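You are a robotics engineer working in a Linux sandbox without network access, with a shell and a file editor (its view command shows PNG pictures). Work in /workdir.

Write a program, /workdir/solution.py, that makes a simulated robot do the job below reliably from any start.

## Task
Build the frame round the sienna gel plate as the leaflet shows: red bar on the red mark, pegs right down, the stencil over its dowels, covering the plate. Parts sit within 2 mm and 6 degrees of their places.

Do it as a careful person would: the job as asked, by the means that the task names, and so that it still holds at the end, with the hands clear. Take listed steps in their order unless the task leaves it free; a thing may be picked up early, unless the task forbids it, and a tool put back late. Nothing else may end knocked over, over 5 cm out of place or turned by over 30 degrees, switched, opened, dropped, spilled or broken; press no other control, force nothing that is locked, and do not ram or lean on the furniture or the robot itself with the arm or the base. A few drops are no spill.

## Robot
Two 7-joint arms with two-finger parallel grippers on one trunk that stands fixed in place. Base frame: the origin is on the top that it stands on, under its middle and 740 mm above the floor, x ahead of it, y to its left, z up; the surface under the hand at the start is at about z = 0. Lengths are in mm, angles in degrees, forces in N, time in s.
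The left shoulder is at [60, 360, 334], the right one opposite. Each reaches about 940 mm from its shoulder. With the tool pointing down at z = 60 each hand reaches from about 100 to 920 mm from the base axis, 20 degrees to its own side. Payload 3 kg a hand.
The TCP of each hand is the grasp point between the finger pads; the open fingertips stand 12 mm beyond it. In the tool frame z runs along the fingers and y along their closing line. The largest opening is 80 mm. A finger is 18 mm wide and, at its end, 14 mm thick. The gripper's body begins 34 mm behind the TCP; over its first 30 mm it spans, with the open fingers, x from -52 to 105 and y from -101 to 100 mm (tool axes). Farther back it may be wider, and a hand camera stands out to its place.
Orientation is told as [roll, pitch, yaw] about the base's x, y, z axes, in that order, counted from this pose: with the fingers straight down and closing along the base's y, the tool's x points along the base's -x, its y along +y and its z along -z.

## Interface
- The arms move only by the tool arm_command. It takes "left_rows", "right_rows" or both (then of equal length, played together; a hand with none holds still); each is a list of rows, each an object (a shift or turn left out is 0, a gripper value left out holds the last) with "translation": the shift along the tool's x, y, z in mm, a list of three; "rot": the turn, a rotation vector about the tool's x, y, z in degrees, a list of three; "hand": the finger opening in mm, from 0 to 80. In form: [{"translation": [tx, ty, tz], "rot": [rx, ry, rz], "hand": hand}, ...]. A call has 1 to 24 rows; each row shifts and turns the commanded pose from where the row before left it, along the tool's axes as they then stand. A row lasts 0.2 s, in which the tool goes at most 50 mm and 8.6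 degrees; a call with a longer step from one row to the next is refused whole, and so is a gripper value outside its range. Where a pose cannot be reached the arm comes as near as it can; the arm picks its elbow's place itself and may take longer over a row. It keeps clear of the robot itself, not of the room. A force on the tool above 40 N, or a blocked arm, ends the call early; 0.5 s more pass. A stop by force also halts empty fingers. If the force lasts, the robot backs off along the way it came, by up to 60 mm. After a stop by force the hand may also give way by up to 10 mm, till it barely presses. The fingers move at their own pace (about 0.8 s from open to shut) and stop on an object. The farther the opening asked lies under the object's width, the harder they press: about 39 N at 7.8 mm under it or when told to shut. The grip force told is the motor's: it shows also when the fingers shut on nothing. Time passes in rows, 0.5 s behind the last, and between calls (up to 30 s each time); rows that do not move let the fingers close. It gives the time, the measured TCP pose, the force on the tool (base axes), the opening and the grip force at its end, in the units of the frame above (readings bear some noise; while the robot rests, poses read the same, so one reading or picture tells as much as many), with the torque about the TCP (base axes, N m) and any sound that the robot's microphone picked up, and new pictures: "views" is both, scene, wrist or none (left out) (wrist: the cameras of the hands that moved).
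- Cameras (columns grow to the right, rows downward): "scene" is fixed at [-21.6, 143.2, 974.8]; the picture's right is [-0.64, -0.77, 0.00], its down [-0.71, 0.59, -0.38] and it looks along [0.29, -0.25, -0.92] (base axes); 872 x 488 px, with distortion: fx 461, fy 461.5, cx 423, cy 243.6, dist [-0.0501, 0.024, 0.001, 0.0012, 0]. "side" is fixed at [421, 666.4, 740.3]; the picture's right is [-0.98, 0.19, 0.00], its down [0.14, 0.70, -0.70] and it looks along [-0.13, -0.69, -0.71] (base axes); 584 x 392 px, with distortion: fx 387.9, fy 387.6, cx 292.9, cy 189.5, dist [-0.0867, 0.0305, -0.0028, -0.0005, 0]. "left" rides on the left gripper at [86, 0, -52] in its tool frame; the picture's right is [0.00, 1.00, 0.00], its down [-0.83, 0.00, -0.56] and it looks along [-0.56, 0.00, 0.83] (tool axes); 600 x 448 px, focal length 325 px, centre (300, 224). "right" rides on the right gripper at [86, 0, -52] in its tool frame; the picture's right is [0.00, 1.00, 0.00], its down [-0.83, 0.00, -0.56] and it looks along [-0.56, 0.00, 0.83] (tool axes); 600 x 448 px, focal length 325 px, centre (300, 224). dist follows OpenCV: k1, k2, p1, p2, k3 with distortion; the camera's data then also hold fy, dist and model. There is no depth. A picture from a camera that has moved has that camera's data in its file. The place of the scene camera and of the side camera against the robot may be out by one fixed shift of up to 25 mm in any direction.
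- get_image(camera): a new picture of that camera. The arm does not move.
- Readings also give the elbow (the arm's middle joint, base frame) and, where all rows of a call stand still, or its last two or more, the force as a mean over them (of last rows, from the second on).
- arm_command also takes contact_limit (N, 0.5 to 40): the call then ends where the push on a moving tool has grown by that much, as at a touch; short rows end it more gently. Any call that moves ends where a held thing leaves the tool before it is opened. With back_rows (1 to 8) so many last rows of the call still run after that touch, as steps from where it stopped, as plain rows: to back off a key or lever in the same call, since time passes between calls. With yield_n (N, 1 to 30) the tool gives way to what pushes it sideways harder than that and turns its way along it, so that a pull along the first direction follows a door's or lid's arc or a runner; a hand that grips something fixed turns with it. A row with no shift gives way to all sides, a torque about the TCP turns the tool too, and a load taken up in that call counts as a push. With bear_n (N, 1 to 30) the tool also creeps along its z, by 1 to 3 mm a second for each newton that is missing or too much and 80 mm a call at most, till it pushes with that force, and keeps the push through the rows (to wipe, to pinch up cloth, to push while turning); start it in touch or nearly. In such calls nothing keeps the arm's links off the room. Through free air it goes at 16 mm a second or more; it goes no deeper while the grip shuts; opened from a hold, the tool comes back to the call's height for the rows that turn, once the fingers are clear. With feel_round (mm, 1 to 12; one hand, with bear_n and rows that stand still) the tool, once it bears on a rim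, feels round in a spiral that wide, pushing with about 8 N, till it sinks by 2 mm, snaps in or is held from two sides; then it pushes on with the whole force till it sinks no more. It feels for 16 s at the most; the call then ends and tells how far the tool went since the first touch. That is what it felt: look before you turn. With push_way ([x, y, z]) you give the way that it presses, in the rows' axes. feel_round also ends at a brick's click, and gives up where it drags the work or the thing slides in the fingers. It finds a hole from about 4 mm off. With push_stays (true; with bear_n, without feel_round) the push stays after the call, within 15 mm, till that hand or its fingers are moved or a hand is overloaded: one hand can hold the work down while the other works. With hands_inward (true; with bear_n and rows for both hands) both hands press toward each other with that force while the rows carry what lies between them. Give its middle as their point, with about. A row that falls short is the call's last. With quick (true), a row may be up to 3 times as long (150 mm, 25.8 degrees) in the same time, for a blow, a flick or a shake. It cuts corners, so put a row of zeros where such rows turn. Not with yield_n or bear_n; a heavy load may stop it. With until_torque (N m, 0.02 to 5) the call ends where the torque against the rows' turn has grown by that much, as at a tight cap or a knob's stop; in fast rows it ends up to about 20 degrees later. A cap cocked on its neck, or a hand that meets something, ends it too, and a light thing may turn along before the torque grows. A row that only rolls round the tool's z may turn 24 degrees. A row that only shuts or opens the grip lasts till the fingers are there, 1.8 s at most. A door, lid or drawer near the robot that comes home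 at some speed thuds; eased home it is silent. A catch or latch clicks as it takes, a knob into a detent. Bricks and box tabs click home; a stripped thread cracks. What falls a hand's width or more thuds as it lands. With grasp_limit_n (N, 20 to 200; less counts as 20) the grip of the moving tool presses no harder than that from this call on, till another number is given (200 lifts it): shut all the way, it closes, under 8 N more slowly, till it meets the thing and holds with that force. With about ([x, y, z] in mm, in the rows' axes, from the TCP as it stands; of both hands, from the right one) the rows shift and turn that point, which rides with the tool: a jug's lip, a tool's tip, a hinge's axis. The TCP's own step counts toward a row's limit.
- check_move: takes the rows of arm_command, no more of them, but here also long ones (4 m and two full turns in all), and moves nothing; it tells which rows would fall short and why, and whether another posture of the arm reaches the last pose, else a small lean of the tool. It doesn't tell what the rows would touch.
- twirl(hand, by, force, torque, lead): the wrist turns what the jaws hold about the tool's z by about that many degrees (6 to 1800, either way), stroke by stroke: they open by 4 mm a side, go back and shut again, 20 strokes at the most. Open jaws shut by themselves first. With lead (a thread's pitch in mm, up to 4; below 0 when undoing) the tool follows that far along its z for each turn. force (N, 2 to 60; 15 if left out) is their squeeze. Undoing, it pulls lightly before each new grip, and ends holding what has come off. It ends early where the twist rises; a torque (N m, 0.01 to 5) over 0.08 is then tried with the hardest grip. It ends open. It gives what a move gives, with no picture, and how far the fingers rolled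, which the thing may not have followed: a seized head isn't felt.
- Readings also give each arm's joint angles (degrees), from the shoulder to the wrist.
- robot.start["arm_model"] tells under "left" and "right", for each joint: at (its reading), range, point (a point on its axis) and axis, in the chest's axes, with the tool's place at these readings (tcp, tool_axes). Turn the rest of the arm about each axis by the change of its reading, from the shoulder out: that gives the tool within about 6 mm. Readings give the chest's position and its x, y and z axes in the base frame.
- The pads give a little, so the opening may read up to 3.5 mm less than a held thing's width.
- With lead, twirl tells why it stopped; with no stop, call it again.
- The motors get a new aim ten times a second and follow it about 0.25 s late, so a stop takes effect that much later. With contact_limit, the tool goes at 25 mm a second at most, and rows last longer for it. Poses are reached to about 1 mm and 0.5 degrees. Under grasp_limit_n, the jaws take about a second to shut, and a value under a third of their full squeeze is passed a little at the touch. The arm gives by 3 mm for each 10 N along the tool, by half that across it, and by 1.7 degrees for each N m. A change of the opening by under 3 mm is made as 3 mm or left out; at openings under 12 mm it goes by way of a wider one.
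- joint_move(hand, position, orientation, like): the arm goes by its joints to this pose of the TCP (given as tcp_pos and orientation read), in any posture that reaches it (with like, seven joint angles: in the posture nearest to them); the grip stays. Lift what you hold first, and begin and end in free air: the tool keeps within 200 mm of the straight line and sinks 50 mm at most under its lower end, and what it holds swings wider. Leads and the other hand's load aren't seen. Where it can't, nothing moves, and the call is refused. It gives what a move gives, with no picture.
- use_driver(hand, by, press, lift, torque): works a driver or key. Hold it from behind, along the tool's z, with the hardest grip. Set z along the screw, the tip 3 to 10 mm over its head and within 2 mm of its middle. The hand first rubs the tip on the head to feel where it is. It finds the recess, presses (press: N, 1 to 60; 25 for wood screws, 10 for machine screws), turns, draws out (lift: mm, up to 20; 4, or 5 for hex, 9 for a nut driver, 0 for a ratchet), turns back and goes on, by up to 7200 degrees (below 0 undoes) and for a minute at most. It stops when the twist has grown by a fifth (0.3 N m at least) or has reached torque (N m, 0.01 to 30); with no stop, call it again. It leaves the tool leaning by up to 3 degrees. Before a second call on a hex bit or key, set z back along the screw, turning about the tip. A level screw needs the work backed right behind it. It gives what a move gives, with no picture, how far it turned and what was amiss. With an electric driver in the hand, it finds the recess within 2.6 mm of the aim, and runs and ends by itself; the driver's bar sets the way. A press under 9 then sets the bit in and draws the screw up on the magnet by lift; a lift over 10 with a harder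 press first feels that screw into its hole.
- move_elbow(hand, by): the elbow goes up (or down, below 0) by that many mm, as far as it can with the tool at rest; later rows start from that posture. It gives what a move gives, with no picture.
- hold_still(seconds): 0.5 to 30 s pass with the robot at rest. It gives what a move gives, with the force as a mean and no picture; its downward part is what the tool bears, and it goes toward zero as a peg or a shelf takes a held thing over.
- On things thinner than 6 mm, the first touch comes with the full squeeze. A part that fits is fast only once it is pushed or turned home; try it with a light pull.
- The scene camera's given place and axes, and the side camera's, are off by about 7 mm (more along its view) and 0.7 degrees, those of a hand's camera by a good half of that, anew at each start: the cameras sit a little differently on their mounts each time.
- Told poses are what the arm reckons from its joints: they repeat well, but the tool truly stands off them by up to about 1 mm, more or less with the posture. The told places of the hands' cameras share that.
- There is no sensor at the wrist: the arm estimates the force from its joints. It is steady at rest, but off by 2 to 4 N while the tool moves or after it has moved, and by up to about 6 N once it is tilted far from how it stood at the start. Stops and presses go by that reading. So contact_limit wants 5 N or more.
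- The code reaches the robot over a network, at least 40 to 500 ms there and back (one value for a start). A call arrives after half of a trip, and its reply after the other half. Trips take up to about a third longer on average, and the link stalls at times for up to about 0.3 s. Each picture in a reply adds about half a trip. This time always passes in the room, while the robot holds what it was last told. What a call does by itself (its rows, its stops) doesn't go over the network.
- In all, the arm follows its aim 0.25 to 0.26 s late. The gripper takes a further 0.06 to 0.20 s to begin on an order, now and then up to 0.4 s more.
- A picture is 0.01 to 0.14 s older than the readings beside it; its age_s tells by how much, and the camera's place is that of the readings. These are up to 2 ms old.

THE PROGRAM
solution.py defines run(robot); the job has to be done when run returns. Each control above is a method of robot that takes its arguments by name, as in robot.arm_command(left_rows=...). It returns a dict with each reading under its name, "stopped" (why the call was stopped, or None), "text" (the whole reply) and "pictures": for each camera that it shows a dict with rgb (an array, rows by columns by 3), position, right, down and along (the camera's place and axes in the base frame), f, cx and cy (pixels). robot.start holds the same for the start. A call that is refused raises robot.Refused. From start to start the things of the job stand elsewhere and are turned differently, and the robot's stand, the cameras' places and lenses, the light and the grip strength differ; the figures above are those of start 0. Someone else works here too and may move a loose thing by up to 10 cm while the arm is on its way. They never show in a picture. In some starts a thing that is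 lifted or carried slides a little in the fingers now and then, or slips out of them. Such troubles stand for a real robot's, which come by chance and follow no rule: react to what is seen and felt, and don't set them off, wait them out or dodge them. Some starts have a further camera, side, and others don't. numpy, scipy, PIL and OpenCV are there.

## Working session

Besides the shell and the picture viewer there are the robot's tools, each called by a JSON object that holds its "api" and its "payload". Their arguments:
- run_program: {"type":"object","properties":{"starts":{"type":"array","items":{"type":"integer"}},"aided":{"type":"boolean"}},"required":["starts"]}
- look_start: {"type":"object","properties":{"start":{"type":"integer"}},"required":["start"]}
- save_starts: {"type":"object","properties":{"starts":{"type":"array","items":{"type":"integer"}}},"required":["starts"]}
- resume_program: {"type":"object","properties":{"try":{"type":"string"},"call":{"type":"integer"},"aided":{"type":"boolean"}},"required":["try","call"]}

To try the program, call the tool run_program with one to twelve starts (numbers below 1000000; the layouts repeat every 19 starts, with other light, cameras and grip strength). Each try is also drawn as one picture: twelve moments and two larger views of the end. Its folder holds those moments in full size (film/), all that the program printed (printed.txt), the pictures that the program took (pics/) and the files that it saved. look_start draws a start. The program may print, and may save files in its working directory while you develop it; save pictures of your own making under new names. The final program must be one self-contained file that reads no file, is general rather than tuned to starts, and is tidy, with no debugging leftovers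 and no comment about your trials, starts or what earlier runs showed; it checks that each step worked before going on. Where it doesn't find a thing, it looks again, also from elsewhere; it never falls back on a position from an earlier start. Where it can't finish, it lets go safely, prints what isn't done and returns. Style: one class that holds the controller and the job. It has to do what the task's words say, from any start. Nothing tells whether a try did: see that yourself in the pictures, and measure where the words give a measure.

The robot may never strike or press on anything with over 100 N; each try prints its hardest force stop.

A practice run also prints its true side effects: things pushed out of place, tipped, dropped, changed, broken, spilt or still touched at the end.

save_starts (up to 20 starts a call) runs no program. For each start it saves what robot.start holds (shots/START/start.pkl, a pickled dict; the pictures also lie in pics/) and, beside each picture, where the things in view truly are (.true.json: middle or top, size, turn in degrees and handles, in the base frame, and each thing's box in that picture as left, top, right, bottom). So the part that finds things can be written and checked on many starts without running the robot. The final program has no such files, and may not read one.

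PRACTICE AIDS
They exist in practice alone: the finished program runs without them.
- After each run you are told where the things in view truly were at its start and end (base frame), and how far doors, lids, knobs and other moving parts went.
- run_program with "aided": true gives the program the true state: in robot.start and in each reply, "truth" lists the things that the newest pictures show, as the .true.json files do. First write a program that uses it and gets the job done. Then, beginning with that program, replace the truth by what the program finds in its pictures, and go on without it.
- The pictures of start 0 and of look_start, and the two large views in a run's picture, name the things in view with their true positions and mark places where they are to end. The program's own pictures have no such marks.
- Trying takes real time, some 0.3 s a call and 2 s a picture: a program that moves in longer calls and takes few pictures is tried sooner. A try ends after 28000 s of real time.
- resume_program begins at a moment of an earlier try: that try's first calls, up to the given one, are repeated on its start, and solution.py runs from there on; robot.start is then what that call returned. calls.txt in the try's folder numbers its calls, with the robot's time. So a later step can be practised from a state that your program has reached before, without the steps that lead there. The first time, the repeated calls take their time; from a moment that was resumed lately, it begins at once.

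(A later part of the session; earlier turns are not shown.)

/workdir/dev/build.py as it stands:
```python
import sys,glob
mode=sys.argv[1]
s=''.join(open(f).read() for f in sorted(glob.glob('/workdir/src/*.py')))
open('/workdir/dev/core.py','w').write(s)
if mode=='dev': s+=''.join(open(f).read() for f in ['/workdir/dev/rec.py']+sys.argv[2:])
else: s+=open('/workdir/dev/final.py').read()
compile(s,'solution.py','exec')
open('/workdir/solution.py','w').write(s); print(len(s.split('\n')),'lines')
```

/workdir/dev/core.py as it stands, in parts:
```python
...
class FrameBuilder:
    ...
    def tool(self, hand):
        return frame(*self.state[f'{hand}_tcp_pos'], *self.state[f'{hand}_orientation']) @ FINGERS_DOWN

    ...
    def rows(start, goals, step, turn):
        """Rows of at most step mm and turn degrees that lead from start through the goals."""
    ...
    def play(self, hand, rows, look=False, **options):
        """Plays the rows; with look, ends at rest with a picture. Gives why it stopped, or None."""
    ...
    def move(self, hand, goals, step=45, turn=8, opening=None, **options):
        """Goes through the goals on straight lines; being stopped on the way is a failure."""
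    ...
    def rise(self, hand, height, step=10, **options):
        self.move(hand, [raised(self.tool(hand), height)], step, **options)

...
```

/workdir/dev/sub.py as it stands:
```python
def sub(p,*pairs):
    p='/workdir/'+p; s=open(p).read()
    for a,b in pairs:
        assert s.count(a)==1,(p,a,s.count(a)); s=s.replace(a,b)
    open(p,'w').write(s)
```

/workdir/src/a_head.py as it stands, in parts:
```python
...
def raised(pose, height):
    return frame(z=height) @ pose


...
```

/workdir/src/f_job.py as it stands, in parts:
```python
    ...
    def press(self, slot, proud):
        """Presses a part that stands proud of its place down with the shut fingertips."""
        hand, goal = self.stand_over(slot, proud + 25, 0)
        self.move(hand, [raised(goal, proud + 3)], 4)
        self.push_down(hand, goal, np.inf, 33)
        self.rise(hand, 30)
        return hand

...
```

```bash
cd /workdir && cat > /tmp/e.py <<'EOF'
import sys; sys.path.insert(0,'/workdir/dev')
from sub import sub
sub('src/f_job.py',("""        self.move(hand, [raised(goal, proud + 3)], 4)
        self.push_down""","""        if self.play(hand, self.rows(self.tool(hand), [raised(goal, proud + 3)], 3, 2), contact_limit=8):
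            self.rise(hand, 3)
        self.push_down"""))
EOF
python /tmp/e.py; python dev/build.py dev dev/trace.py; grep -v note_parts runs/042_start54/trace.txt | sed -n '/^ 27[0-9] /,/^ 4[3-9][0-9] /p' | cut -c1-190 | head -60; cat dev/rod.py
```

```text
1521 lines
 270  470s measure: peg err mean [-0.0 -0.0 -0.3] max 0.4 base [320.1 -142.9 23.9] ERR[0.4 -0.1 -1.0] t1/0
 271  470s reaches: left NO (245.2 -466.4 52.3|z -0.00 -0.37 -0.93|x90) (256.0 -53.0 56.1|z -0.19 -0.32 -0.93|x60) left hand would fall short: row 6, 7, 8, 9, 10, 11, 12, 13, 14, 15, 16 (row
 272  470s reaches: left NO (245.2 -466.4 52.3|z -0.00 -0.37 -0.93|x90) (256.0 -53.0 56.1|z -0.26 -0.27 -0.93|x45) left hand would fall short: row 6, 7, 8, 9, 10, 11, 12, 13, 14, 15, 16 (row
 273  470s reaches: left NO (245.2 -466.4 52.7|z -0.00 -0.50 -0.87|x90) (256.0 -53.0 56.5|z -0.25 -0.43 -0.87|x60) left hand would fall short: row 6, 7, 8, 9, 10, 11, 12, 13, 14, 15, 16 (row
 276  475s plan: peg (245.2 -466.4 29.5|z -0.00 -0.00 1.00|x-0) -> right cost 4.0 open 34 grip (245.2 -466.4 52.7|z -0.62 0.17 -0.77|x165) put (256.0 -53.0 56.5|z -0.62 -0.17 -0.77|x-165)
 278  480s look_again: peg (245.3 -466.8 29.5|z -0.00 0.00 1.00|x-0) q0.75 ERR[0.3 0.2 -0.5] t0/0
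 281  486s look_again: peg (245.2 -466.8 29.5|z -0.00 0.00 1.00|x0) q0.64 ERR[0.2 0.2 -0.5] t0/0
 282  487s grasp: right w14.4 f36 held (-14.8 0.0 17.5|z 0.64 -0.01 -0.77|x161)
 283  488s ways_round: [204.8 -53.0]
 288  497s fit_load: peg held (-17.5 -0.1 15.5|z 0.78 -0.01 -0.63|x-157) w14.4 ERR[2.9 0.8 0.0] t11/1 !!
 290  501s fit_load: peg held (-17.1 -0.1 15.2|z 0.78 -0.01 -0.63|x-157) w14.4 ERR[3.4 0.5 -0.6] t0/11 !!
 299  512s push_down: short 21.7 off [-0.7 -0.3 21.8] !!
 314  547s push_down: short -0.3 off [-0.3 -0.4 -0.3]
 319  555s fit: track_base base q0.85 [-0.6 0.7 -1.8 -0.1 -0.1 0.0]
 319  555s measure: peg err mean [-0.9 -0.6 3.6] max 3.8 base [319.3 -142.1 23.9] ERR[11.9 3.7 -9.2] t2/77 !! !!
 336  581s push_down: short 4.3 off [-0.0 1.0 4.9] !!
## Fitting a peg: the peg is not seen in its place
 340  590s recover: done
 344  594s plan: peg (247.1 -53.0 57.5|z 0.00 -0.00 1.00|x-0) -> left cost 0.0 open 34 grip (247.1 -53.0 77.8|z 0.00 0.00 -1.00|x75) put (255.1 -53.2 54.0|z 0.00 -0.00 -1.00|x75)
## Fitting a peg: the peg rests otherwise than it seemed
 348  604s recover: hover q0.53 (234.2 -56.0 46.4|z 0.98 0.17 0.14|x11) ERR[-1.8 0.0 1.4] t82/71 !!
 349  604s plan: peg (234.2 -56.0 46.4|z 0.98 0.17 0.14|x10) -> left cost 1.3 open 34 grip (223.3 -57.8 54.2|z 0.00 0.00 -1.00|x-170) put (435.0 13.5 124.6|z 0.00 -0.60 -0.80|x90)
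 351  610s look_again: peg (234.7 -56.1 46.5|z 0.96 0.24 0.14|x10) q0.69 ERR[-1.3 -0.1 1.5] t82/71 !!
 354  615s look_again: peg (232.3 -56.7 46.5|z 0.96 0.25 0.14|x10) q0.49 ERR[-3.7 -0.7 1.5] t82/71 !!
 355  616s grasp: left w6.8 f36 held (-8.5 0.0 7.6|z -0.99 0.01 -0.13|x-176)
 356  618s ways_round: [203.9 18.0]
## Fitting a peg: the peg is not seen in the fingers
## [stop] 364 stopped in row 13 (left hand): the force on the tool changed by as much as was asked; the commanded pose now l
 368  637s recover: done
 369  637s reaches: left NO (344.7 44.1 26.8|z 0.00 0.00 -1.00|x91) (435.0 13.5 124.5|z 0.00 -0.61 -0.80|x90) left hand would fall short: row 1, 2, 3, 4, 5, 6, 7, 9 (row 1: joint 6, 7 at its
 370  637s reaches: left NO (344.7 44.1 26.8|z 0.00 0.00 -1.00|x91) (439.6 12.7 124.5|z -0.21 -0.57 -0.80|x70) left hand would fall short: row 1, 2, 3, 4, 5, 6, 7, 9, 15, 16 (row 1: joint 6,
 371  637s reaches: left NO (344.7 44.1 28.4|z 0.00 -0.21 -0.98|x91) (435.0 14.4 125.8|z 0.00 -0.76 -0.65|x90) left hand would fall short: row 1, 2 (row 1: joint 6, 7 at its end (1 is at the
 372  637s reaches: left NO (344.7 44.1 28.4|z 0.00 -0.21 -0.98|x91) (439.9 13.6 125.8|z -0.26 -0.71 -0.65|x70) left hand would fall short: row 1, 2, 15, 16 (row 1: joint 6, 7 at its end (1 
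 372  637s plan: peg (344.8 33.1 19.0|z 0.02 -0.99 0.13|x-89) -> none !!
 375  644s plan: peg (344.8 33.1 19.0|z 0.02 -0.99 0.13|x-89) -> right cost 0.1 open 34 grip (344.8 33.1 26.8|z 0.00 0.00 -1.00|x-89) put (344.7 77.1 26.8|z 0.00 -0.00 -1.00|x-89)
 377  651s look_again: peg (343.8 28.5 19.2|z -0.02 -0.99 0.13|x-89) q0.77 ERR[-0.2 0.5 0.2] t82/80
 380  656s look_again: peg (343.8 28.5 19.5|z -0.02 -0.99 0.13|x-89) q0.60 ERR[-0.2 0.5 0.5] t82/80
 381  657s grasp: right w14.8 f35 held (0.3 0.0 7.4|z 0.99 0.01 -0.13|x-3)
 391  673s plan: peg (344.7 77.1 19.0|z 0.02 -0.99 0.13|x-89) -> left cost 0.2 open 34 grip (344.5 88.1 26.8|z 0.00 0.00 -1.00|x91) put (435.0 13.5 124.5|z 0.00 -0.61 -0.80|x90)
 393  679s look_again: peg (343.2 76.2 18.6|z 0.03 -0.99 0.13|x-89) q0.79 ERR[0.2 0.2 -0.4] t82/80
 396  684s look_again: peg (343.6 76.6 19.0|z 0.03 -0.99 0.13|x-89) q0.47 ERR[0.6 0.6 -0.0] t82/80
 397  685s grasp: left w6.4 f36 held (-10.6 0.0 8.4|z -0.99 0.00 -0.14|x178)
 401  690s fit_load: peg held (-10.2 0.0 8.1|z -0.99 0.00 -0.15|x178) w6.4 ERR[0.3 0.3 -0.5] t44/42
 404  698s fit: hand_over peg q0.53 [0.1 -0.4 -0.2 0.0 -0.0 -0.0]
 407  703s grasp: right w14.4 f36 held (0.1 0.0 22.4|z 0.00 -0.00 -1.00|x0)
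 412  715s ways_round: [254.8 7.0]
 416  721s fit_load: peg held (0.0 0.1 22.9|z 0.00 -0.00 -1.00|x-75) w14.4 ERR[-0.0 0.5 -0.7] t0/2
 436  748s push_down: short -0.6 off [-0.0 -0.3 -0.4]
import pickle, numpy as np, sys
log=pickle.load(open('/workdir/runs/'+sys.argv[1]+'/log.pkl','rb')); h=sys.argv[2]; nm=sys.argv[5] if len(sys.argv)>5 else 'peg'
for i in range(int(sys.argv[3]),min(len(log),int(sys.argv[4]))):
    n,k,r=log[i]
    if h+'_tcp_pos' in r:
        p=np.array(r[h+'_tcp_pos']); T=[t for t in r.get('truth',[]) if nm in t['name']]
        t=min(T,key=lambda t:np.linalg.norm(t['centre']-p),default=None)
        print(i, p, np.round(r[h+'_orientation']).astype(int), np.round(r.get(h+'_mean force',r[h+'_force'])).astype(int), r[h+'_grip_width'], t and (t['centre'],t['tilt']), 'feel' if 'feel_round' in k else '', 'pic' if r.get('pictures') else '')
```

{"api": "run_program", "payload": {"starts": [65,73,83,75,72,67,68,69,71,76,77,78], "aided": true}}

```text
start 65: the program ran to its end; ended at 682 s after 373 calls; force stops 0; side effects: none; picture: runs/044_start65/film.png
truly, at the start (base frame, mm): dark side bar middle [381.0, 170.0, 22.0], turned -85.0 degrees; dark side bar middle [385.0, -167.0, 22.0], turned -92.0 degrees; pale front bar middle [385.0, -227.0, 20.0], turned 1.0 degrees; red back bar middle [401.0, -292.0, 20.0], turned 15.0 degrees; yellow peg middle [245.0, -167.0, 30.0], turned -90.0 degrees; yellow peg middle [245.0, -217.0, 30.0], turned -90.0 degrees; yellow peg middle [245.0, -267.0, 30.0], turned -90.0 degrees; yellow peg middle [245.0, -317.0, 30.0], turned -90.0 degrees; register dowel middle [158.0, 142.0, 18.0], turned -83.0 degrees; register dowel middle [188.0, 283.0, 18.0], turned 80.0 degrees;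 framed pebble stencil middle [356.0, 312.0, 19.0], turned -148.0 degrees; frame leaflet middle [620.0, 8.0, 133.0], turned -90.0 degrees; gel plate base middle [320.0, 8.0, 26.0], turned -90.0 degrees; frame project board middle [355.0, 8.0, 16.0], turned -90.0 degrees; teal t-shirt middle [329.0, -496.0, 32.0], its own corners (two of the hem, then the upper outer ends) [[241.0, -504.0, 2.0], [314.0, -491.0, 1.0], [374.0, -594.0, 1.0], [270.0, -420.0, 1.0]], the middle of its top edge [416.0, -519.0, 2.0], 21% lying open
truly, at the end (base frame, mm): dark side bar middle [319.0, 97.0, 31.0], turned -90.0 degrees; dark side bar middle [319.0, -83.0, 31.0], turned -90.0 degrees; pale front bar middle [255.0, 7.0, 32.0], turned 90.0 degrees; red back bar middle [383.0, 7.0, 32.0], turned 90.0 degrees; yellow peg middle [383.0, 97.0, 34.0], turned -91.0 degrees; yellow peg middle [255.0, -83.0, 34.0], turned -90.0 degrees; yellow peg middle [255.0, 97.0, 34.0], turned -78.0 degrees; yellow peg middle [383.0, -83.0, 34.0], turned -91.0 degrees; register dowel middle [383.0, -33.0, 42.0], turned -84.0 degrees; register dowel middle [383.0, 47.0, 42.0], turned 78.0 degrees; framed pebble stencil middle [335.0, 7.0, 47.0], turned -90.0 degrees; teal t-shirt middle [329.0, -496.0, 32.0], its own corners (two of the hem, then the upper outer ends) [[241.0, -504.0, 2.0], [314.0, -491.0, 1.0], [374.0, -594.0, 1.0], [270.0, -420.0, 1.0]], the middle of its top edge [416.0, -519.0, 2.0], 21% lying open; spotted cloth middle [332.0, 521.0, 15.0], its own corners [[468.0, 591.0, 1.0], [253.0, 601.0, 1.0], [205.0, 443.0, 1.0], [448.0, 453.0, 2.0]], 38% lying open
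The frame is built.
cpu 31 s

start 73: the program ran to its end; ended at 806 s after 409 calls; force stops 0; side effects: none; picture: runs/044_start73/film.png
truly, at the start (base frame, mm): dark side bar middle [385.0, 33.0, 22.0], turned -88.0 degrees; dark side bar middle [385.0, -317.0, 22.0], turned -92.0 degrees; pale front bar middle [385.0, -377.0, 20.0], turned 1.0 degrees; red back bar middle [385.0, -437.0, 20.0], turned -1.0 degrees; yellow peg middle [245.0, -317.0, 30.0], turned -90.0 degrees; yellow peg middle [245.0, -367.0, 30.0], turned -90.0 degrees; yellow peg middle [245.0, -417.0, 30.0], turned -90.0 degrees; yellow peg middle [245.0, -467.0, 30.0], turned -90.0 degrees; register dowel middle [154.0, 22.0, 18.0], turned 72.0 degrees; register dowel middle [279.0, 143.0, 30.0], turned 37.0 degrees; framed pebble stencil middle [438.0, 151.0, 19.0], turned 8.0 degrees; frame leaflet middle [620.0, -142.0, 133.0], turned -90.0 degrees; frame project board middle [355.0, -142.0, 16.0], turned -90.0 degrees; teal t-shirt middle [329.0, -646.0, 32.0], its own corners (two of the hem, then the upper outer ends) [[242.0, -653.0, 2.0], [314.0, -641.0, 1.0], [374.0, -744.0, 1.0], [270.0, -570.0, 1.0]], the middle of its top edge [416.0, -669.0, 2.0], 21% lying open; gel plate base middle [320.0, -142.0, 26.0], turned -90.0 degrees
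truly, at the end (base frame, mm): dark side bar middle [320.0, -53.0, 31.0], turned -90.0 degrees; dark side bar middle [320.0, -232.0, 31.0], turned -90.0 degrees; pale front bar middle [256.0, -142.0, 32.0], turned 90.0 degrees; red back bar middle [384.0, -143.0, 32.0], turned 90.0 degrees; yellow peg middle [383.0, -52.0, 34.0], turned -90.0 degrees; yellow peg middle [256.0, -233.0, 34.0], turned -89.0 degrees; yellow peg middle [256.0, -53.0, 34.0], turned -90.0 degrees; yellow peg middle [384.0, -232.0, 34.0], turned -90.0 degrees; register dowel middle [383.0, -183.0, 42.0], turned 59.0 degrees; register dowel middle [383.0, -103.0, 42.0], turned 37.0 degrees; framed pebble stencil middle [336.0, -143.0, 47.0], turned -90.0 degrees; teal t-shirt middle [329.0, -646.0, 32.0], its own corners (two of the hem, then the upper outer ends) [[242.0, -653.0, 2.0], [314.0, -641.0, 1.0], [374.0, -744.0, 1.0], [270.0, -570.0, 1.0]], the middle of its top edge [416.0, -669.0, 2.0], 21% lying open; spotted cloth middle [332.0, 371.0, 15.0], its own corners [[468.0, 441.0, 1.0], [253.0, 451.0, 1.0], [205.0, 293.0, 1.0], [448.0, 303.0, 2.0]], 38% lying open
Fitting a peg: the left arm did not get where it was sent
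The frame is built.
cpu 32 s

start 83: the program ran to its end; ended at 820 s after 410 calls; force stops 0; side effects: none; picture: runs/044_start83/film.png
truly, at the start (base frame, mm): dark side bar middle [370.0, 174.0, 22.0], turned -94.0 degrees; dark side bar middle [385.0, -167.0, 22.0], turned -92.0 degrees; pale front bar middle [385.0, -227.0, 20.0], turned 1.0 degrees; red back bar middle [385.0, -287.0, 20.0], turned -1.0 degrees; yellow peg middle [245.0, -167.0, 30.0], turned -90.0 degrees; yellow peg middle [245.0, -217.0, 30.0], turned -90.0 degrees; yellow peg middle [245.0, -267.0, 30.0], turned -90.0 degrees; yellow peg middle [245.0, -317.0, 30.0], turned -90.0 degrees; register dowel middle [187.0, 173.0, 6.0], turned -92.0 degrees; register dowel middle [187.0, 294.0, 18.0], turned -29.0 degrees; framed pebble stencil middle [393.0, 297.0, 19.0], turned -89.0 degrees; frame leaflet middle [620.0, 8.0, 133.0], turned -90.0 degrees; frame project board middle [355.0, 8.0, 16.0], turned -90.0 degrees; gel plate base middle [320.0, 8.0, 26.0], turned -90.0 degrees
truly, at the end (base frame, mm): dark side bar middle [320.0, 98.0, 31.0], turned -90.0 degrees; dark side bar middle [320.0, -82.0, 31.0], turned -90.0 degrees; pale front bar middle [256.0, 7.0, 32.0], turned 90.0 degrees; red back bar middle [384.0, 8.0, 32.0], turned 90.0 degrees; yellow peg middle [384.0, 98.0, 34.0], turned -91.0 degrees; yellow peg middle [256.0, -82.0, 34.0], turned -90.0 degrees; yellow peg middle [256.0, 98.0, 34.0], turned -76.0 degrees; yellow peg middle [384.0, -82.0, 34.0], turned -90.0 degrees; register dowel middle [384.0, 48.0, 42.0], turned 34.0 degrees; register dowel middle [384.0, -32.0, 43.0], turned -29.0 degrees; framed pebble stencil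 middle [337.0, 8.0, 47.0], turned -90.0 degrees; teal t-shirt middle [329.0, -496.0, 32.0], its own corners (two of the hem, then the upper outer ends) [[241.0, -504.0, 2.0], [314.0, -491.0, 1.0], [374.0, -594.0, 1.0], [270.0, -420.0, 1.0]], the middle of its top edge [416.0, -519.0, 2.0], 21% lying open; spotted cloth middle [332.0, 521.0, 15.0], its own corners [[468.0, 591.0, 1.0], [253.0, 601.0, 1.0], [205.0, 443.0, 1.0], [448.0, 453.0, 2.0]], 38% lying open
The frame is built.
cpu 33 s

start 75: the program ran to its end; ended at 794 s after 435 calls; force stops 0; side effects: none; picture: runs/044_start75/film.png
truly, at the start (base frame, mm): dark side bar middle [385.0, 183.0, 22.0], turned -88.0 degrees; dark side bar middle [385.0, -167.0, 22.0], turned -92.0 degrees; pale front bar middle [385.0, -227.0, 20.0], turned 1.0 degrees; red back bar middle [431.0, -327.0, 20.0], turned 7.0 degrees; yellow peg middle [245.0, -167.0, 30.0], turned -90.0 degrees; yellow peg middle [245.0, -217.0, 30.0], turned -90.0 degrees; yellow peg middle [245.0, -267.0, 30.0], turned -90.0 degrees; yellow peg middle [245.0, -317.0, 30.0], turned -90.0 degrees; register dowel middle [254.0, 163.0, 30.0], turned 104.0 degrees; register dowel middle [186.0, 268.0, 6.0], turned -89.0 degrees; framed pebble stencil middle [393.0, 297.0, 19.0], turned -89.0 degrees; frame leaflet middle [620.0, 8.0, 133.0], turned -90.0 degrees; gel plate base middle [320.0, 8.0, 26.0], turned -90.0 degrees; frame project board middle [355.0, 8.0, 16.0], turned -90.0 degrees; spotted cloth middle [332.0, 521.0, 15.0], its own corners [[468.0, 591.0, 1.0], [253.0, 601.0, 1.0], [205.0, 443.0, 1.0], [448.0, 453.0, 2.0]], 38% lying open
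truly, at the end (base frame, mm): dark side bar middle [319.0, 97.0, 31.0], turned -90.0 degrees; dark side bar middle [319.0, -83.0, 31.0], turned -90.0 degrees; pale front bar middle [256.0, 7.0, 32.0], turned 90.0 degrees; red back bar middle [383.0, 8.0, 32.0], turned 90.0 degrees; yellow peg middle [383.0, 97.0, 34.0], turned -91.0 degrees; yellow peg middle [255.0, -83.0, 34.0], turned -90.0 degrees; yellow peg middle [255.0, 97.0, 34.0], turned -75.0 degrees; yellow peg middle [383.0, -82.0, 34.0], turned -90.0 degrees; register dowel middle [384.0, -32.0, 42.0], turned 104.0 degrees; register dowel middle [383.0, 47.0, 42.0], turned 168.0 degrees; framed pebble stencil middle [336.0, 7.0, 47.0], turned -89.0 degrees; teal t-shirt middle [329.0, -496.0, 32.0], its own corners (two of the hem, then the upper outer ends) [[241.0, -504.0, 2.0], [314.0, -491.0, 1.0], [374.0, -594.0, 1.0], [270.0, -420.0, 1.0]], the middle of its top edge [416.0, -519.0, 2.0], 21% lying open; spotted cloth middle [332.0, 521.0, 15.0], its own corners [[468.0, 591.0, 1.0], [253.0, 601.0, 1.0], [205.0, 443.0, 1.0], [448.0, 453.0, 2.0]], 38% lying open
Fitting a side bar: stopped in row 4 (left hand): the force on the tool changed by as much as was as
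Fitting a side bar: the side bar is not where it was seen
The frame is built.
cpu 45 s

start 72: the program ran to its end; ended at 770 s after 382 calls; force stops 0; side effects: none; picture: runs/044_start72/film.png
truly, at the start (base frame, mm): dark side bar middle [385.0, 83.0, 22.0], turned -88.0 degrees; dark side bar middle [385.0, -267.0, 22.0], turned -92.0 degrees; pale front bar middle [385.0, -327.0, 20.0], turned 1.0 degrees; red back bar middle [385.0, -387.0, 20.0], turned -1.0 degrees; yellow peg middle [245.0, -267.0, 30.0], turned -90.0 degrees; yellow peg middle [245.0, -317.0, 30.0], turned -90.0 degrees; yellow peg middle [245.0, -367.0, 30.0], turned -90.0 degrees; yellow peg middle [258.0, -455.0, 30.0], turned 46.0 degrees; register dowel middle [177.0, 57.0, 18.0], turned 35.0 degrees; register dowel middle [170.0, 205.0, 18.0], turned 47.0 degrees; framed pebble stencil middle [404.0, 191.0, 19.0], turned -85.0 degrees; frame leaflet middle [620.0, -92.0, 133.0], turned -90.0 degrees; frame project board middle [355.0, -92.0, 16.0], turned -90.0 degrees; gel plate base middle [320.0, -92.0, 26.0], turned -90.0 degrees; teal t-shirt middle [329.0, -596.0, 32.0], its own corners (two of the hem, then the upper outer ends) [[242.0, -603.0, 2.0], [314.0, -591.0, 1.0], [374.0, -694.0, 1.0], [270.0, -520.0, 1.0]], the middle of its top edge [416.0, -619.0, 2.0], 21% lying open
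truly, at the end (base frame, mm): dark side bar middle [319.0, -3.0, 31.0], turned -90.0 degrees; dark side bar middle [319.0, -183.0, 31.0], turned -90.0 degrees; pale front bar middle [255.0, -93.0, 32.0], turned 90.0 degrees; red back bar middle [383.0, -92.0, 32.0], turned 90.0 degrees; yellow peg middle [383.0, -3.0, 34.0], turned -91.0 degrees; yellow peg middle [255.0, -183.0, 34.0], turned -90.0 degrees; yellow peg middle [255.0, -2.0, 34.0], turned -105.0 degrees; yellow peg middle [383.0, -182.0, 34.0], turned 46.0 degrees; register dowel middle [383.0, -132.0, 42.0], turned 36.0 degrees; register dowel middle [383.0, -52.0, 42.0], turned 48.0 degrees; framed pebble stencil middle [335.0, -92.0, 47.0], turned -90.0 degrees; teal t-shirt middle [329.0, -596.0, 32.0], its own corners (two of the hem, then the upper outer ends) [[242.0, -603.0, 2.0], [314.0, -591.0, 1.0], [374.0, -694.0, 1.0], [270.0, -520.0, 1.0]], the middle of its top edge [416.0, -619.0, 2.0], 21% lying open; spotted cloth middle [332.0, 421.0, 15.0], its own corners [[468.0, 491.0, 1.0], [253.0, 501.0, 1.0], [205.0, 343.0, 1.0], [448.0, 353.0, 2.0]], 38% lying open
The frame is built.
cpu 32 s

start 67: the program ran to its end; ended at 820 s after 372 calls; force stops 0; side effects: none; picture: runs/044_start67/film.png
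truly, at the start (base frame, mm): dark side bar middle [367.0, 210.0, 22.0], turned 93.0 degrees; dark side bar middle [385.0, -167.0, 22.0], turned -92.0 degrees; pale front bar middle [385.0, -227.0, 20.0], turned 1.0 degrees; red back bar middle [419.0, -301.0, 20.0], turned -171.0 degrees; yellow peg middle [245.0, -167.0, 30.0], turned -90.0 degrees; yellow peg middle [245.0, -217.0, 30.0], turned -90.0 degrees; yellow peg middle [245.0, -267.0, 30.0], turned -90.0 degrees; yellow peg middle [245.0, -317.0, 30.0], turned -90.0 degrees; register dowel middle [171.0, 174.0, 18.0], turned 99.0 degrees; register dowel middle [167.0, 273.0, 18.0], turned 1.0 degrees; framed pebble stencil middle [408.0, 346.0, 27.0], turned -11.0 degrees; frame leaflet middle [620.0, 8.0, 133.0], turned -90.0 degrees; frame project board middle [355.0, 8.0, 16.0], turned -90.0 degrees; gel plate base middle [320.0, 8.0, 26.0], turned -90.0 degrees; teal t-shirt middle [329.0, -496.0, 32.0], its own corners (two of the hem, then the upper outer ends) [[241.0, -504.0, 2.0], [314.0, -491.0, 1.0], [374.0, -594.0, 1.0], [270.0, -420.0, 1.0]], the middle of its top edge [416.0, -519.0, 2.0], 21% lying open
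truly, at the end (base frame, mm): dark side bar middle [319.0, 97.0, 31.0], turned 90.0 degrees; dark side bar middle [319.0, -83.0, 31.0], turned -90.0 degrees; pale front bar middle [256.0, 7.0, 32.0], turned 90.0 degrees; red back bar middle [383.0, 7.0, 32.0], turned -90.0 degrees; yellow peg middle [383.0, 97.0, 34.0], turned -91.0 degrees; yellow peg middle [255.0, -83.0, 34.0], turned -90.0 degrees; yellow peg middle [256.0, 97.0, 34.0], turned -91.0 degrees; yellow peg middle [383.0, -83.0, 34.0], turned -90.0 degrees; register dowel middle [383.0, -33.0, 42.0], turned 98.0 degrees; register dowel middle [383.0, 47.0, 42.0], turned 1.0 degrees; framed pebble stencil middle [336.0, 7.0, 47.0], turned -90.0 degrees; teal t-shirt middle [329.0, -496.0, 32.0], its own corners (two of the hem, then the upper outer ends) [[241.0, -504.0, 2.0], [314.0, -491.0, 1.0], [374.0, -594.0, 1.0], [270.0, -420.0, 1.0]], the middle of its top edge [416.0, -519.0, 2.0], 21% lying open; spotted cloth middle [332.0, 521.0, 15.0], its own corners [[468.0, 591.0, 1.0], [253.0, 601.0, 1.0], [205.0, 443.0, 1.0], [448.0, 453.0, 2.0]], 38% lying open
The frame is built.
cpu 32 s

start 68: the program ran to its end; ended at 889 s after 477 calls; force stops 0; side effects: none; picture: runs/044_start68/film.png
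truly, at the start (base frame, mm): dark side bar middle [385.0, 183.0, 22.0], turned -88.0 degrees; dark side bar middle [403.0, -167.0, 22.0], turned 97.0 degrees; pale front bar middle [385.0, -227.0, 20.0], turned 1.0 degrees; red back bar middle [385.0, -287.0, 20.0], turned -1.0 degrees; yellow peg middle [245.0, -167.0, 30.0], turned -90.0 degrees; yellow peg middle [245.0, -217.0, 30.0], turned -90.0 degrees; yellow peg middle [245.0, -267.0, 30.0], turned -90.0 degrees; yellow peg middle [245.0, -317.0, 30.0], turned -90.0 degrees; register dowel middle [214.0, 154.0, 30.0], turned -22.0 degrees; register dowel middle [234.0, 292.0, 30.0], turned -59.0 degrees; framed pebble stencil middle [403.0, 301.0, 19.0], turned 99.0 degrees; frame leaflet middle [620.0, 8.0, 133.0], turned -90.0 degrees; gel plate base middle [320.0, 8.0, 26.0], turned -90.0 degrees; frame project board middle [355.0, 8.0, 16.0], turned -90.0 degrees; teal t-shirt middle [329.0, -496.0, 32.0], its own corners (two of the hem, then the upper outer ends) [[241.0, -504.0, 2.0], [314.0, -491.0, 1.0], [374.0, -594.0, 1.0], [270.0, -420.0, 1.0]], the middle of its top edge [416.0, -519.0, 2.0], 21% lying open
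truly, at the end (base frame, mm): dark side bar middle [320.0, 98.0, 31.0], turned -90.0 degrees; dark side bar middle [320.0, -82.0, 31.0], turned 90.0 degrees; pale front bar middle [256.0, 8.0, 32.0], turned 90.0 degrees; red back bar middle [384.0, 8.0, 32.0], turned 90.0 degrees; yellow peg middle [384.0, 98.0, 34.0], turned -93.0 degrees; yellow peg middle [256.0, -82.0, 34.0], turned -90.0 degrees; yellow peg middle [256.0, 98.0, 34.0], turned -75.0 degrees; yellow peg middle [384.0, -82.0, 34.0], turned -90.0 degrees; register dowel middle [384.0, -32.0, 42.0], turned -20.0 degrees; register dowel middle [384.0, 48.0, 42.0], turned -49.0 degrees; framed pebble stencil middle [337.0, 8.0, 47.0], turned -90.0 degrees; teal t-shirt middle [329.0, -496.0, 32.0], its own corners (two of the hem, then the upper outer ends) [[241.0, -504.0, 2.0], [314.0, -491.0, 1.0], [374.0, -594.0, 1.0], [270.0, -420.0, 1.0]], the middle of its top edge [416.0, -519.0, 2.0], 21% lying open; spotted cloth middle [332.0, 521.0, 15.0], its own corners [[468.0, 591.0, 1.0], [253.0, 601.0, 1.0], [205.0, 443.0, 1.0], [448.0, 453.0, 2.0]], 38% lying open
Fitting a pale bar: stopped in row 4 (left hand): the held thing left the tool; the commanded pose i
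Fitting a peg: stopped in row 4 (left hand): the held thing left the tool; the commanded pose is now
Fitting a dowel: stopped in row 6 (right hand): the held thing left the tool; the commanded pose is 
Fitting a stencil: stopped in row 5 (right hand): the held thing left the tool; the commanded pose i
The frame is built.
cpu 51 s

start 69: the program ran to its end; ended at 719 s after 387 calls; force stops 0; side effects: none; picture: runs/044_start69/film.png
truly, at the start (base frame, mm): dark side bar middle [385.0, 183.0, 22.0], turned -88.0 degrees; dark side bar middle [385.0, -167.0, 22.0], turned -92.0 degrees; pale front bar middle [385.0, -227.0, 20.0], turned 1.0 degrees; red back bar middle [385.0, -287.0, 20.0], turned -1.0 degrees; yellow peg middle [245.0, -167.0, 30.0], turned -90.0 degrees; yellow peg middle [245.0, -217.0, 30.0], turned -90.0 degrees; yellow peg middle [245.0, -267.0, 30.0], turned -90.0 degrees; yellow peg middle [245.0, -317.0, 30.0], turned -90.0 degrees; register dowel middle [284.0, 222.0, 30.0], turned -55.0 degrees; register dowel middle [240.0, 297.0, 30.0], turned -136.0 degrees; framed pebble stencil middle [424.0, 362.0, 22.0], turned 1.0 degrees; frame leaflet middle [620.0, 8.0, 133.0], turned -90.0 degrees; frame project board middle [355.0, 8.0, 16.0], turned -90.0 degrees; gel plate base middle [320.0, 8.0, 26.0], turned -90.0 degrees; spotted cloth middle [332.0, 521.0, 15.0], its own corners [[468.0, 591.0, 1.0], [253.0, 601.0, 1.0], [205.0, 443.0, 1.0], [448.0, 453.0, 2.0]], 38% lying open
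truly, at the end (base frame, mm): dark side bar middle [321.0, 98.0, 31.0], turned -90.0 degrees; dark side bar middle [320.0, -82.0, 31.0], turned -90.0 degrees; pale front bar middle [257.0, 8.0, 32.0], turned 90.0 degrees; red back bar middle [384.0, 7.0, 32.0], turned 90.0 degrees; yellow peg middle [384.0, 97.0, 34.0], turned -90.0 degrees; yellow peg middle [256.0, -82.0, 34.0], turned -90.0 degrees; yellow peg middle [257.0, 98.0, 34.0], turned -90.0 degrees; yellow peg middle [384.0, -83.0, 34.0], turned -90.0 degrees; register dowel middle [384.0, -33.0, 42.0], turned -59.0 degrees; register dowel middle [384.0, 47.0, 42.0], turned -137.0 degrees; framed pebble stencil middle [337.0, 8.0, 47.0], turned -90.0 degrees; teal t-shirt middle [329.0, -496.0, 32.0], its own corners (two of the hem, then the upper outer ends) [[241.0, -504.0, 2.0], [314.0, -491.0, 1.0], [374.0, -594.0, 1.0], [270.0, -420.0, 1.0]], the middle of its top edge [416.0, -519.0, 2.0], 21% lying open; spotted cloth middle [332.0, 521.0, 15.0], its own corners [[468.0, 591.0, 1.0], [253.0, 601.0, 1.0], [205.0, 443.0, 1.0], [448.0, 449.0, 2.0]], 38% lying open
Fitting a side bar: the side bar is not where it was seen
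The frame is built.
cpu 38 s

start 71: the program ran to its end; ended at 734 s after 396 calls; force stops 0; side effects: none; picture: runs/044_start71/film.png
truly, at the start (base frame, mm): dark side bar middle [420.0, 118.0, 22.0], turned -96.0 degrees; dark side bar middle [385.0, -267.0, 22.0], turned -92.0 degrees; pale front bar middle [385.0, -327.0, 20.0], turned 1.0 degrees; red back bar middle [414.0, -418.0, 20.0], turned 161.0 degrees; yellow peg middle [245.0, -267.0, 30.0], turned -90.0 degrees; yellow peg middle [245.0, -317.0, 30.0], turned -90.0 degrees; yellow peg middle [245.0, -367.0, 30.0], turned -90.0 degrees; yellow peg middle [245.0, -417.0, 30.0], turned -90.0 degrees; register dowel middle [245.0, 98.0, 30.0], turned -90.0 degrees; register dowel middle [279.0, 202.0, 30.0], turned -7.0 degrees; framed pebble stencil middle [486.0, 219.0, 19.0], turned 94.0 degrees; frame leaflet middle [620.0, -92.0, 133.0], turned -90.0 degrees; teal t-shirt middle [329.0, -596.0, 32.0], its own corners (two of the hem, then the upper outer ends) [[242.0, -603.0, 2.0], [314.0, -591.0, 1.0], [374.0, -694.0, 1.0], [270.0, -520.0, 1.0]], the middle of its top edge [416.0, -619.0, 2.0], 21% lying open; frame project board middle [355.0, -92.0, 16.0], turned -90.0 degrees; gel plate base middle [320.0, -92.0, 26.0], turned -90.0 degrees
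truly, at the end (base frame, mm): dark side bar middle [320.0, -2.0, 31.0], turned -90.0 degrees; dark side bar middle [320.0, -182.0, 31.0], turned -90.0 degrees; pale front bar middle [256.0, -92.0, 32.0], turned 90.0 degrees; red back bar middle [383.0, -92.0, 32.0], turned -90.0 degrees; yellow peg middle [383.0, -2.0, 34.0], turned -94.0 degrees; yellow peg middle [256.0, -183.0, 34.0], turned -90.0 degrees; yellow peg middle [255.0, -3.0, 34.0], turned -105.0 degrees; yellow peg middle [384.0, -182.0, 34.0], turned -90.0 degrees; register dowel middle [383.0, -132.0, 42.0], turned -90.0 degrees; register dowel middle [384.0, -52.0, 42.0], turned -7.0 degrees; framed pebble stencil middle [336.0, -92.0, 47.0], turned -90.0 degrees; teal t-shirt middle [329.0, -596.0, 32.0], its own corners (two of the hem, then the upper outer ends) [[242.0, -603.0, 2.0], [314.0, -591.0, 1.0], [374.0, -694.0, 1.0], [270.0, -520.0, 1.0]], the middle of its top edge [416.0, -619.0, 2.0], 21% lying open; spotted cloth middle [332.0, 421.0, 15.0], its own corners [[468.0, 491.0, 1.0], [253.0, 501.0, 1.0], [205.0, 343.0, 1.0], [448.0, 353.0, 2.0]], 38% lying open
The frame is built.
cpu 35 s

start 76: the program ran to its end; ended at 794 s after 413 calls; force stops 0; side effects: none; picture: runs/044_start76/film.png
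truly, at the start (base frame, mm): dark side bar middle [385.0, 183.0, 22.0], turned -88.0 degrees; dark side bar middle [385.0, -167.0, 22.0], turned -92.0 degrees; pale front bar middle [385.0, -227.0, 20.0], turned 1.0 degrees; red back bar middle [385.0, -287.0, 20.0], turned -1.0 degrees; yellow peg middle [245.0, -167.0, 30.0], turned -90.0 degrees; yellow peg middle [245.0, -217.0, 30.0], turned -90.0 degrees; yellow peg middle [245.0, -267.0, 30.0], turned -90.0 degrees; yellow peg middle [245.0, -317.0, 30.0], turned -90.0 degrees; register dowel middle [232.0, 155.0, 30.0], turned 81.0 degrees; register dowel middle [245.0, 258.0, 30.0], turned -90.0 degrees; framed pebble stencil middle [351.0, 309.0, 19.0], turned -145.0 degrees; frame leaflet middle [620.0, 8.0, 133.0], turned -90.0 degrees; teal t-shirt middle [329.0, -496.0, 32.0], its own corners (two of the hem, then the upper outer ends) [[241.0, -504.0, 2.0], [314.0, -491.0, 1.0], [374.0, -594.0, 1.0], [270.0, -420.0, 1.0]], the middle of its top edge [416.0, -519.0, 2.0], 21% lying open
truly, at the end (base frame, mm): dark side bar middle [319.0, 99.0, 31.0], turned -90.0 degrees; dark side bar middle [319.0, -81.0, 31.0], turned -90.0 degrees; pale front bar middle [256.0, 9.0, 32.0], turned 90.0 degrees; red back bar middle [383.0, 9.0, 32.0], turned 90.0 degrees; yellow peg middle [383.0, 99.0, 34.0], turned -92.0 degrees; yellow peg middle [256.0, -81.0, 34.0], turned -90.0 degrees; yellow peg middle [255.0, 98.0, 34.0], turned -105.0 degrees; yellow peg middle [383.0, -81.0, 34.0], turned -90.0 degrees; register dowel middle [383.0, -31.0, 42.0], turned 81.0 degrees; register dowel middle [383.0, 49.0, 42.0], turned -88.0 degrees; framed pebble stencil middle [336.0, 8.0, 47.0], turned -90.0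 degrees; teal t-shirt middle [329.0, -496.0, 32.0], its own corners (two of the hem, then the upper outer ends) [[241.0, -504.0, 2.0], [314.0, -491.0, 1.0], [374.0, -594.0, 1.0], [270.0, -420.0, 1.0]], the middle of its top edge [416.0, -519.0, 2.0], 21% lying open; spotted cloth middle [332.0, 521.0, 15.0], its own corners [[468.0, 591.0, 1.0], [253.0, 601.0, 1.0], [205.0, 443.0, 1.0], [448.0, 453.0, 2.0]], 38% lying open
The frame is built.
cpu 32 s

start 77: the program ran to its end; ended at 752 s after 386 calls; force stops 0; side effects: none; picture: runs/044_start77/film.png
truly, at the start (base frame, mm): dark side bar middle [385.0, 83.0, 22.0], turned -88.0 degrees; dark side bar middle [385.0, -267.0, 22.0], turned -92.0 degrees; pale front bar middle [385.0, -327.0, 20.0], turned 1.0 degrees; red back bar middle [385.0, -387.0, 20.0], turned -1.0 degrees; yellow peg middle [245.0, -267.0, 30.0], turned -90.0 degrees; yellow peg middle [245.0, -317.0, 30.0], turned -90.0 degrees; yellow peg middle [245.0, -367.0, 30.0], turned -90.0 degrees; yellow peg middle [245.0, -417.0, 30.0], turned -90.0 degrees; register dowel middle [168.0, 52.0, 18.0], turned 79.0 degrees; register dowel middle [150.0, 188.0, 18.0], turned 4.0 degrees; framed pebble stencil middle [344.0, 221.0, 19.0], turned -35.0 degrees; frame leaflet middle [620.0, -92.0, 133.0], turned -90.0 degrees; teal t-shirt middle [329.0, -596.0, 32.0], its own corners (two of the hem, then the upper outer ends) [[242.0, -603.0, 2.0], [314.0, -591.0, 1.0], [374.0, -694.0, 1.0], [270.0, -520.0, 1.0]], the middle of its top edge [416.0, -619.0, 2.0], 21% lying open; frame project board middle [355.0, -92.0, 16.0], turned -90.0 degrees; gel plate base middle [320.0, -92.0, 26.0], turned -90.0 degrees
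truly, at the end (base frame, mm): dark side bar middle [320.0, -3.0, 31.0], turned -90.0 degrees; dark side bar middle [320.0, -183.0, 31.0], turned -90.0 degrees; pale front bar middle [256.0, -93.0, 32.0], turned 90.0 degrees; red back bar middle [384.0, -93.0, 32.0], turned 90.0 degrees; yellow peg middle [384.0, -3.0, 34.0], turned -91.0 degrees; yellow peg middle [256.0, -183.0, 34.0], turned -90.0 degrees; yellow peg middle [256.0, -3.0, 34.0], turned -105.0 degrees; yellow peg middle [384.0, -182.0, 34.0], turned -90.0 degrees; register dowel middle [384.0, -132.0, 42.0], turned 79.0 degrees; register dowel middle [384.0, -53.0, 42.0], turned 2.0 degrees; framed pebble stencil middle [337.0, -93.0, 47.0], turned -90.0 degrees; teal t-shirt middle [329.0, -596.0, 32.0], its own corners (two of the hem, then the upper outer ends) [[242.0, -603.0, 2.0], [314.0, -591.0, 1.0], [374.0, -694.0, 1.0], [270.0, -520.0, 1.0]], the middle of its top edge [416.0, -619.0, 2.0], 21% lying open; spotted cloth middle [332.0, 421.0, 15.0], its own corners [[468.0, 491.0, 1.0], [253.0, 501.0, 1.0], [205.0, 343.0, 1.0], [448.0, 353.0, 2.0]], 38% lying open
The frame is built.
cpu 32 s

start 78: the program ran to its end; ended at 654 s after 376 calls; force stops 0; side effects: none; picture: runs/044_start78/film.png
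truly, at the start (base frame, mm): dark side bar middle [385.0, 183.0, 22.0], turned -88.0 degrees; dark side bar middle [358.0, -173.0, 22.0], turned 85.0 degrees; pale front bar middle [385.0, -227.0, 20.0], turned 1.0 degrees; red back bar middle [383.0, -320.0, 20.0], turned -22.0 degrees; yellow peg middle [245.0, -167.0, 30.0], turned -90.0 degrees; yellow peg middle [245.0, -217.0, 30.0], turned -90.0 degrees; yellow peg middle [245.0, -267.0, 30.0], turned -90.0 degrees; yellow peg middle [245.0, -317.0, 30.0], turned -90.0 degrees; register dowel middle [245.0, 198.0, 30.0], turned -90.0 degrees; register dowel middle [288.0, 304.0, 30.0], turned 9.0 degrees; framed pebble stencil middle [410.0, 287.0, 19.0], turned 77.0 degrees; frame leaflet middle [619.0, -3.0, 133.0], turned -91.0 degrees; gel plate base middle [320.0, 8.0, 26.0], turned -90.0 degrees; frame project board middle [355.0, 8.0, 16.0], turned -90.0 degrees
truly, at the end (base frame, mm): dark side bar middle [320.0, 97.0, 31.0], turned -90.0 degrees; dark side bar middle [320.0, -83.0, 31.0], turned 90.0 degrees; pale front bar middle [256.0, 7.0, 32.0], turned 90.0 degrees; red back bar middle [384.0, 7.0, 32.0], turned -90.0 degrees; yellow peg middle [384.0, 97.0, 34.0], turned -90.0 degrees; yellow peg middle [256.0, -83.0, 34.0], turned -90.0 degrees; yellow peg middle [256.0, 97.0, 34.0], turned -76.0 degrees; yellow peg middle [384.0, -83.0, 34.0], turned -90.0 degrees; register dowel middle [384.0, -33.0, 42.0], turned -89.0 degrees; register dowel middle [384.0, 47.0, 42.0], turned 9.0 degrees; framed pebble stencil middle [337.0, 7.0, 47.0], turned -90.0 degrees; teal t-shirt middle [329.0, -496.0, 32.0], its own corners (two of the hem, then the upper outer ends) [[241.0, -504.0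, 2.0], [314.0, -491.0, 1.0], [374.0, -594.0, 1.0], [270.0, -420.0, 1.0]], the middle of its top edge [416.0, -519.0, 2.0], 21% lying open; spotted cloth middle [332.0, 521.0, 15.0], its own corners [[468.0, 591.0, 1.0], [253.0, 601.0, 1.0], [205.0, 443.0, 1.0], [448.0, 453.0, 2.0]], 38% lying open
The frame is built.
cpu 29 s
```

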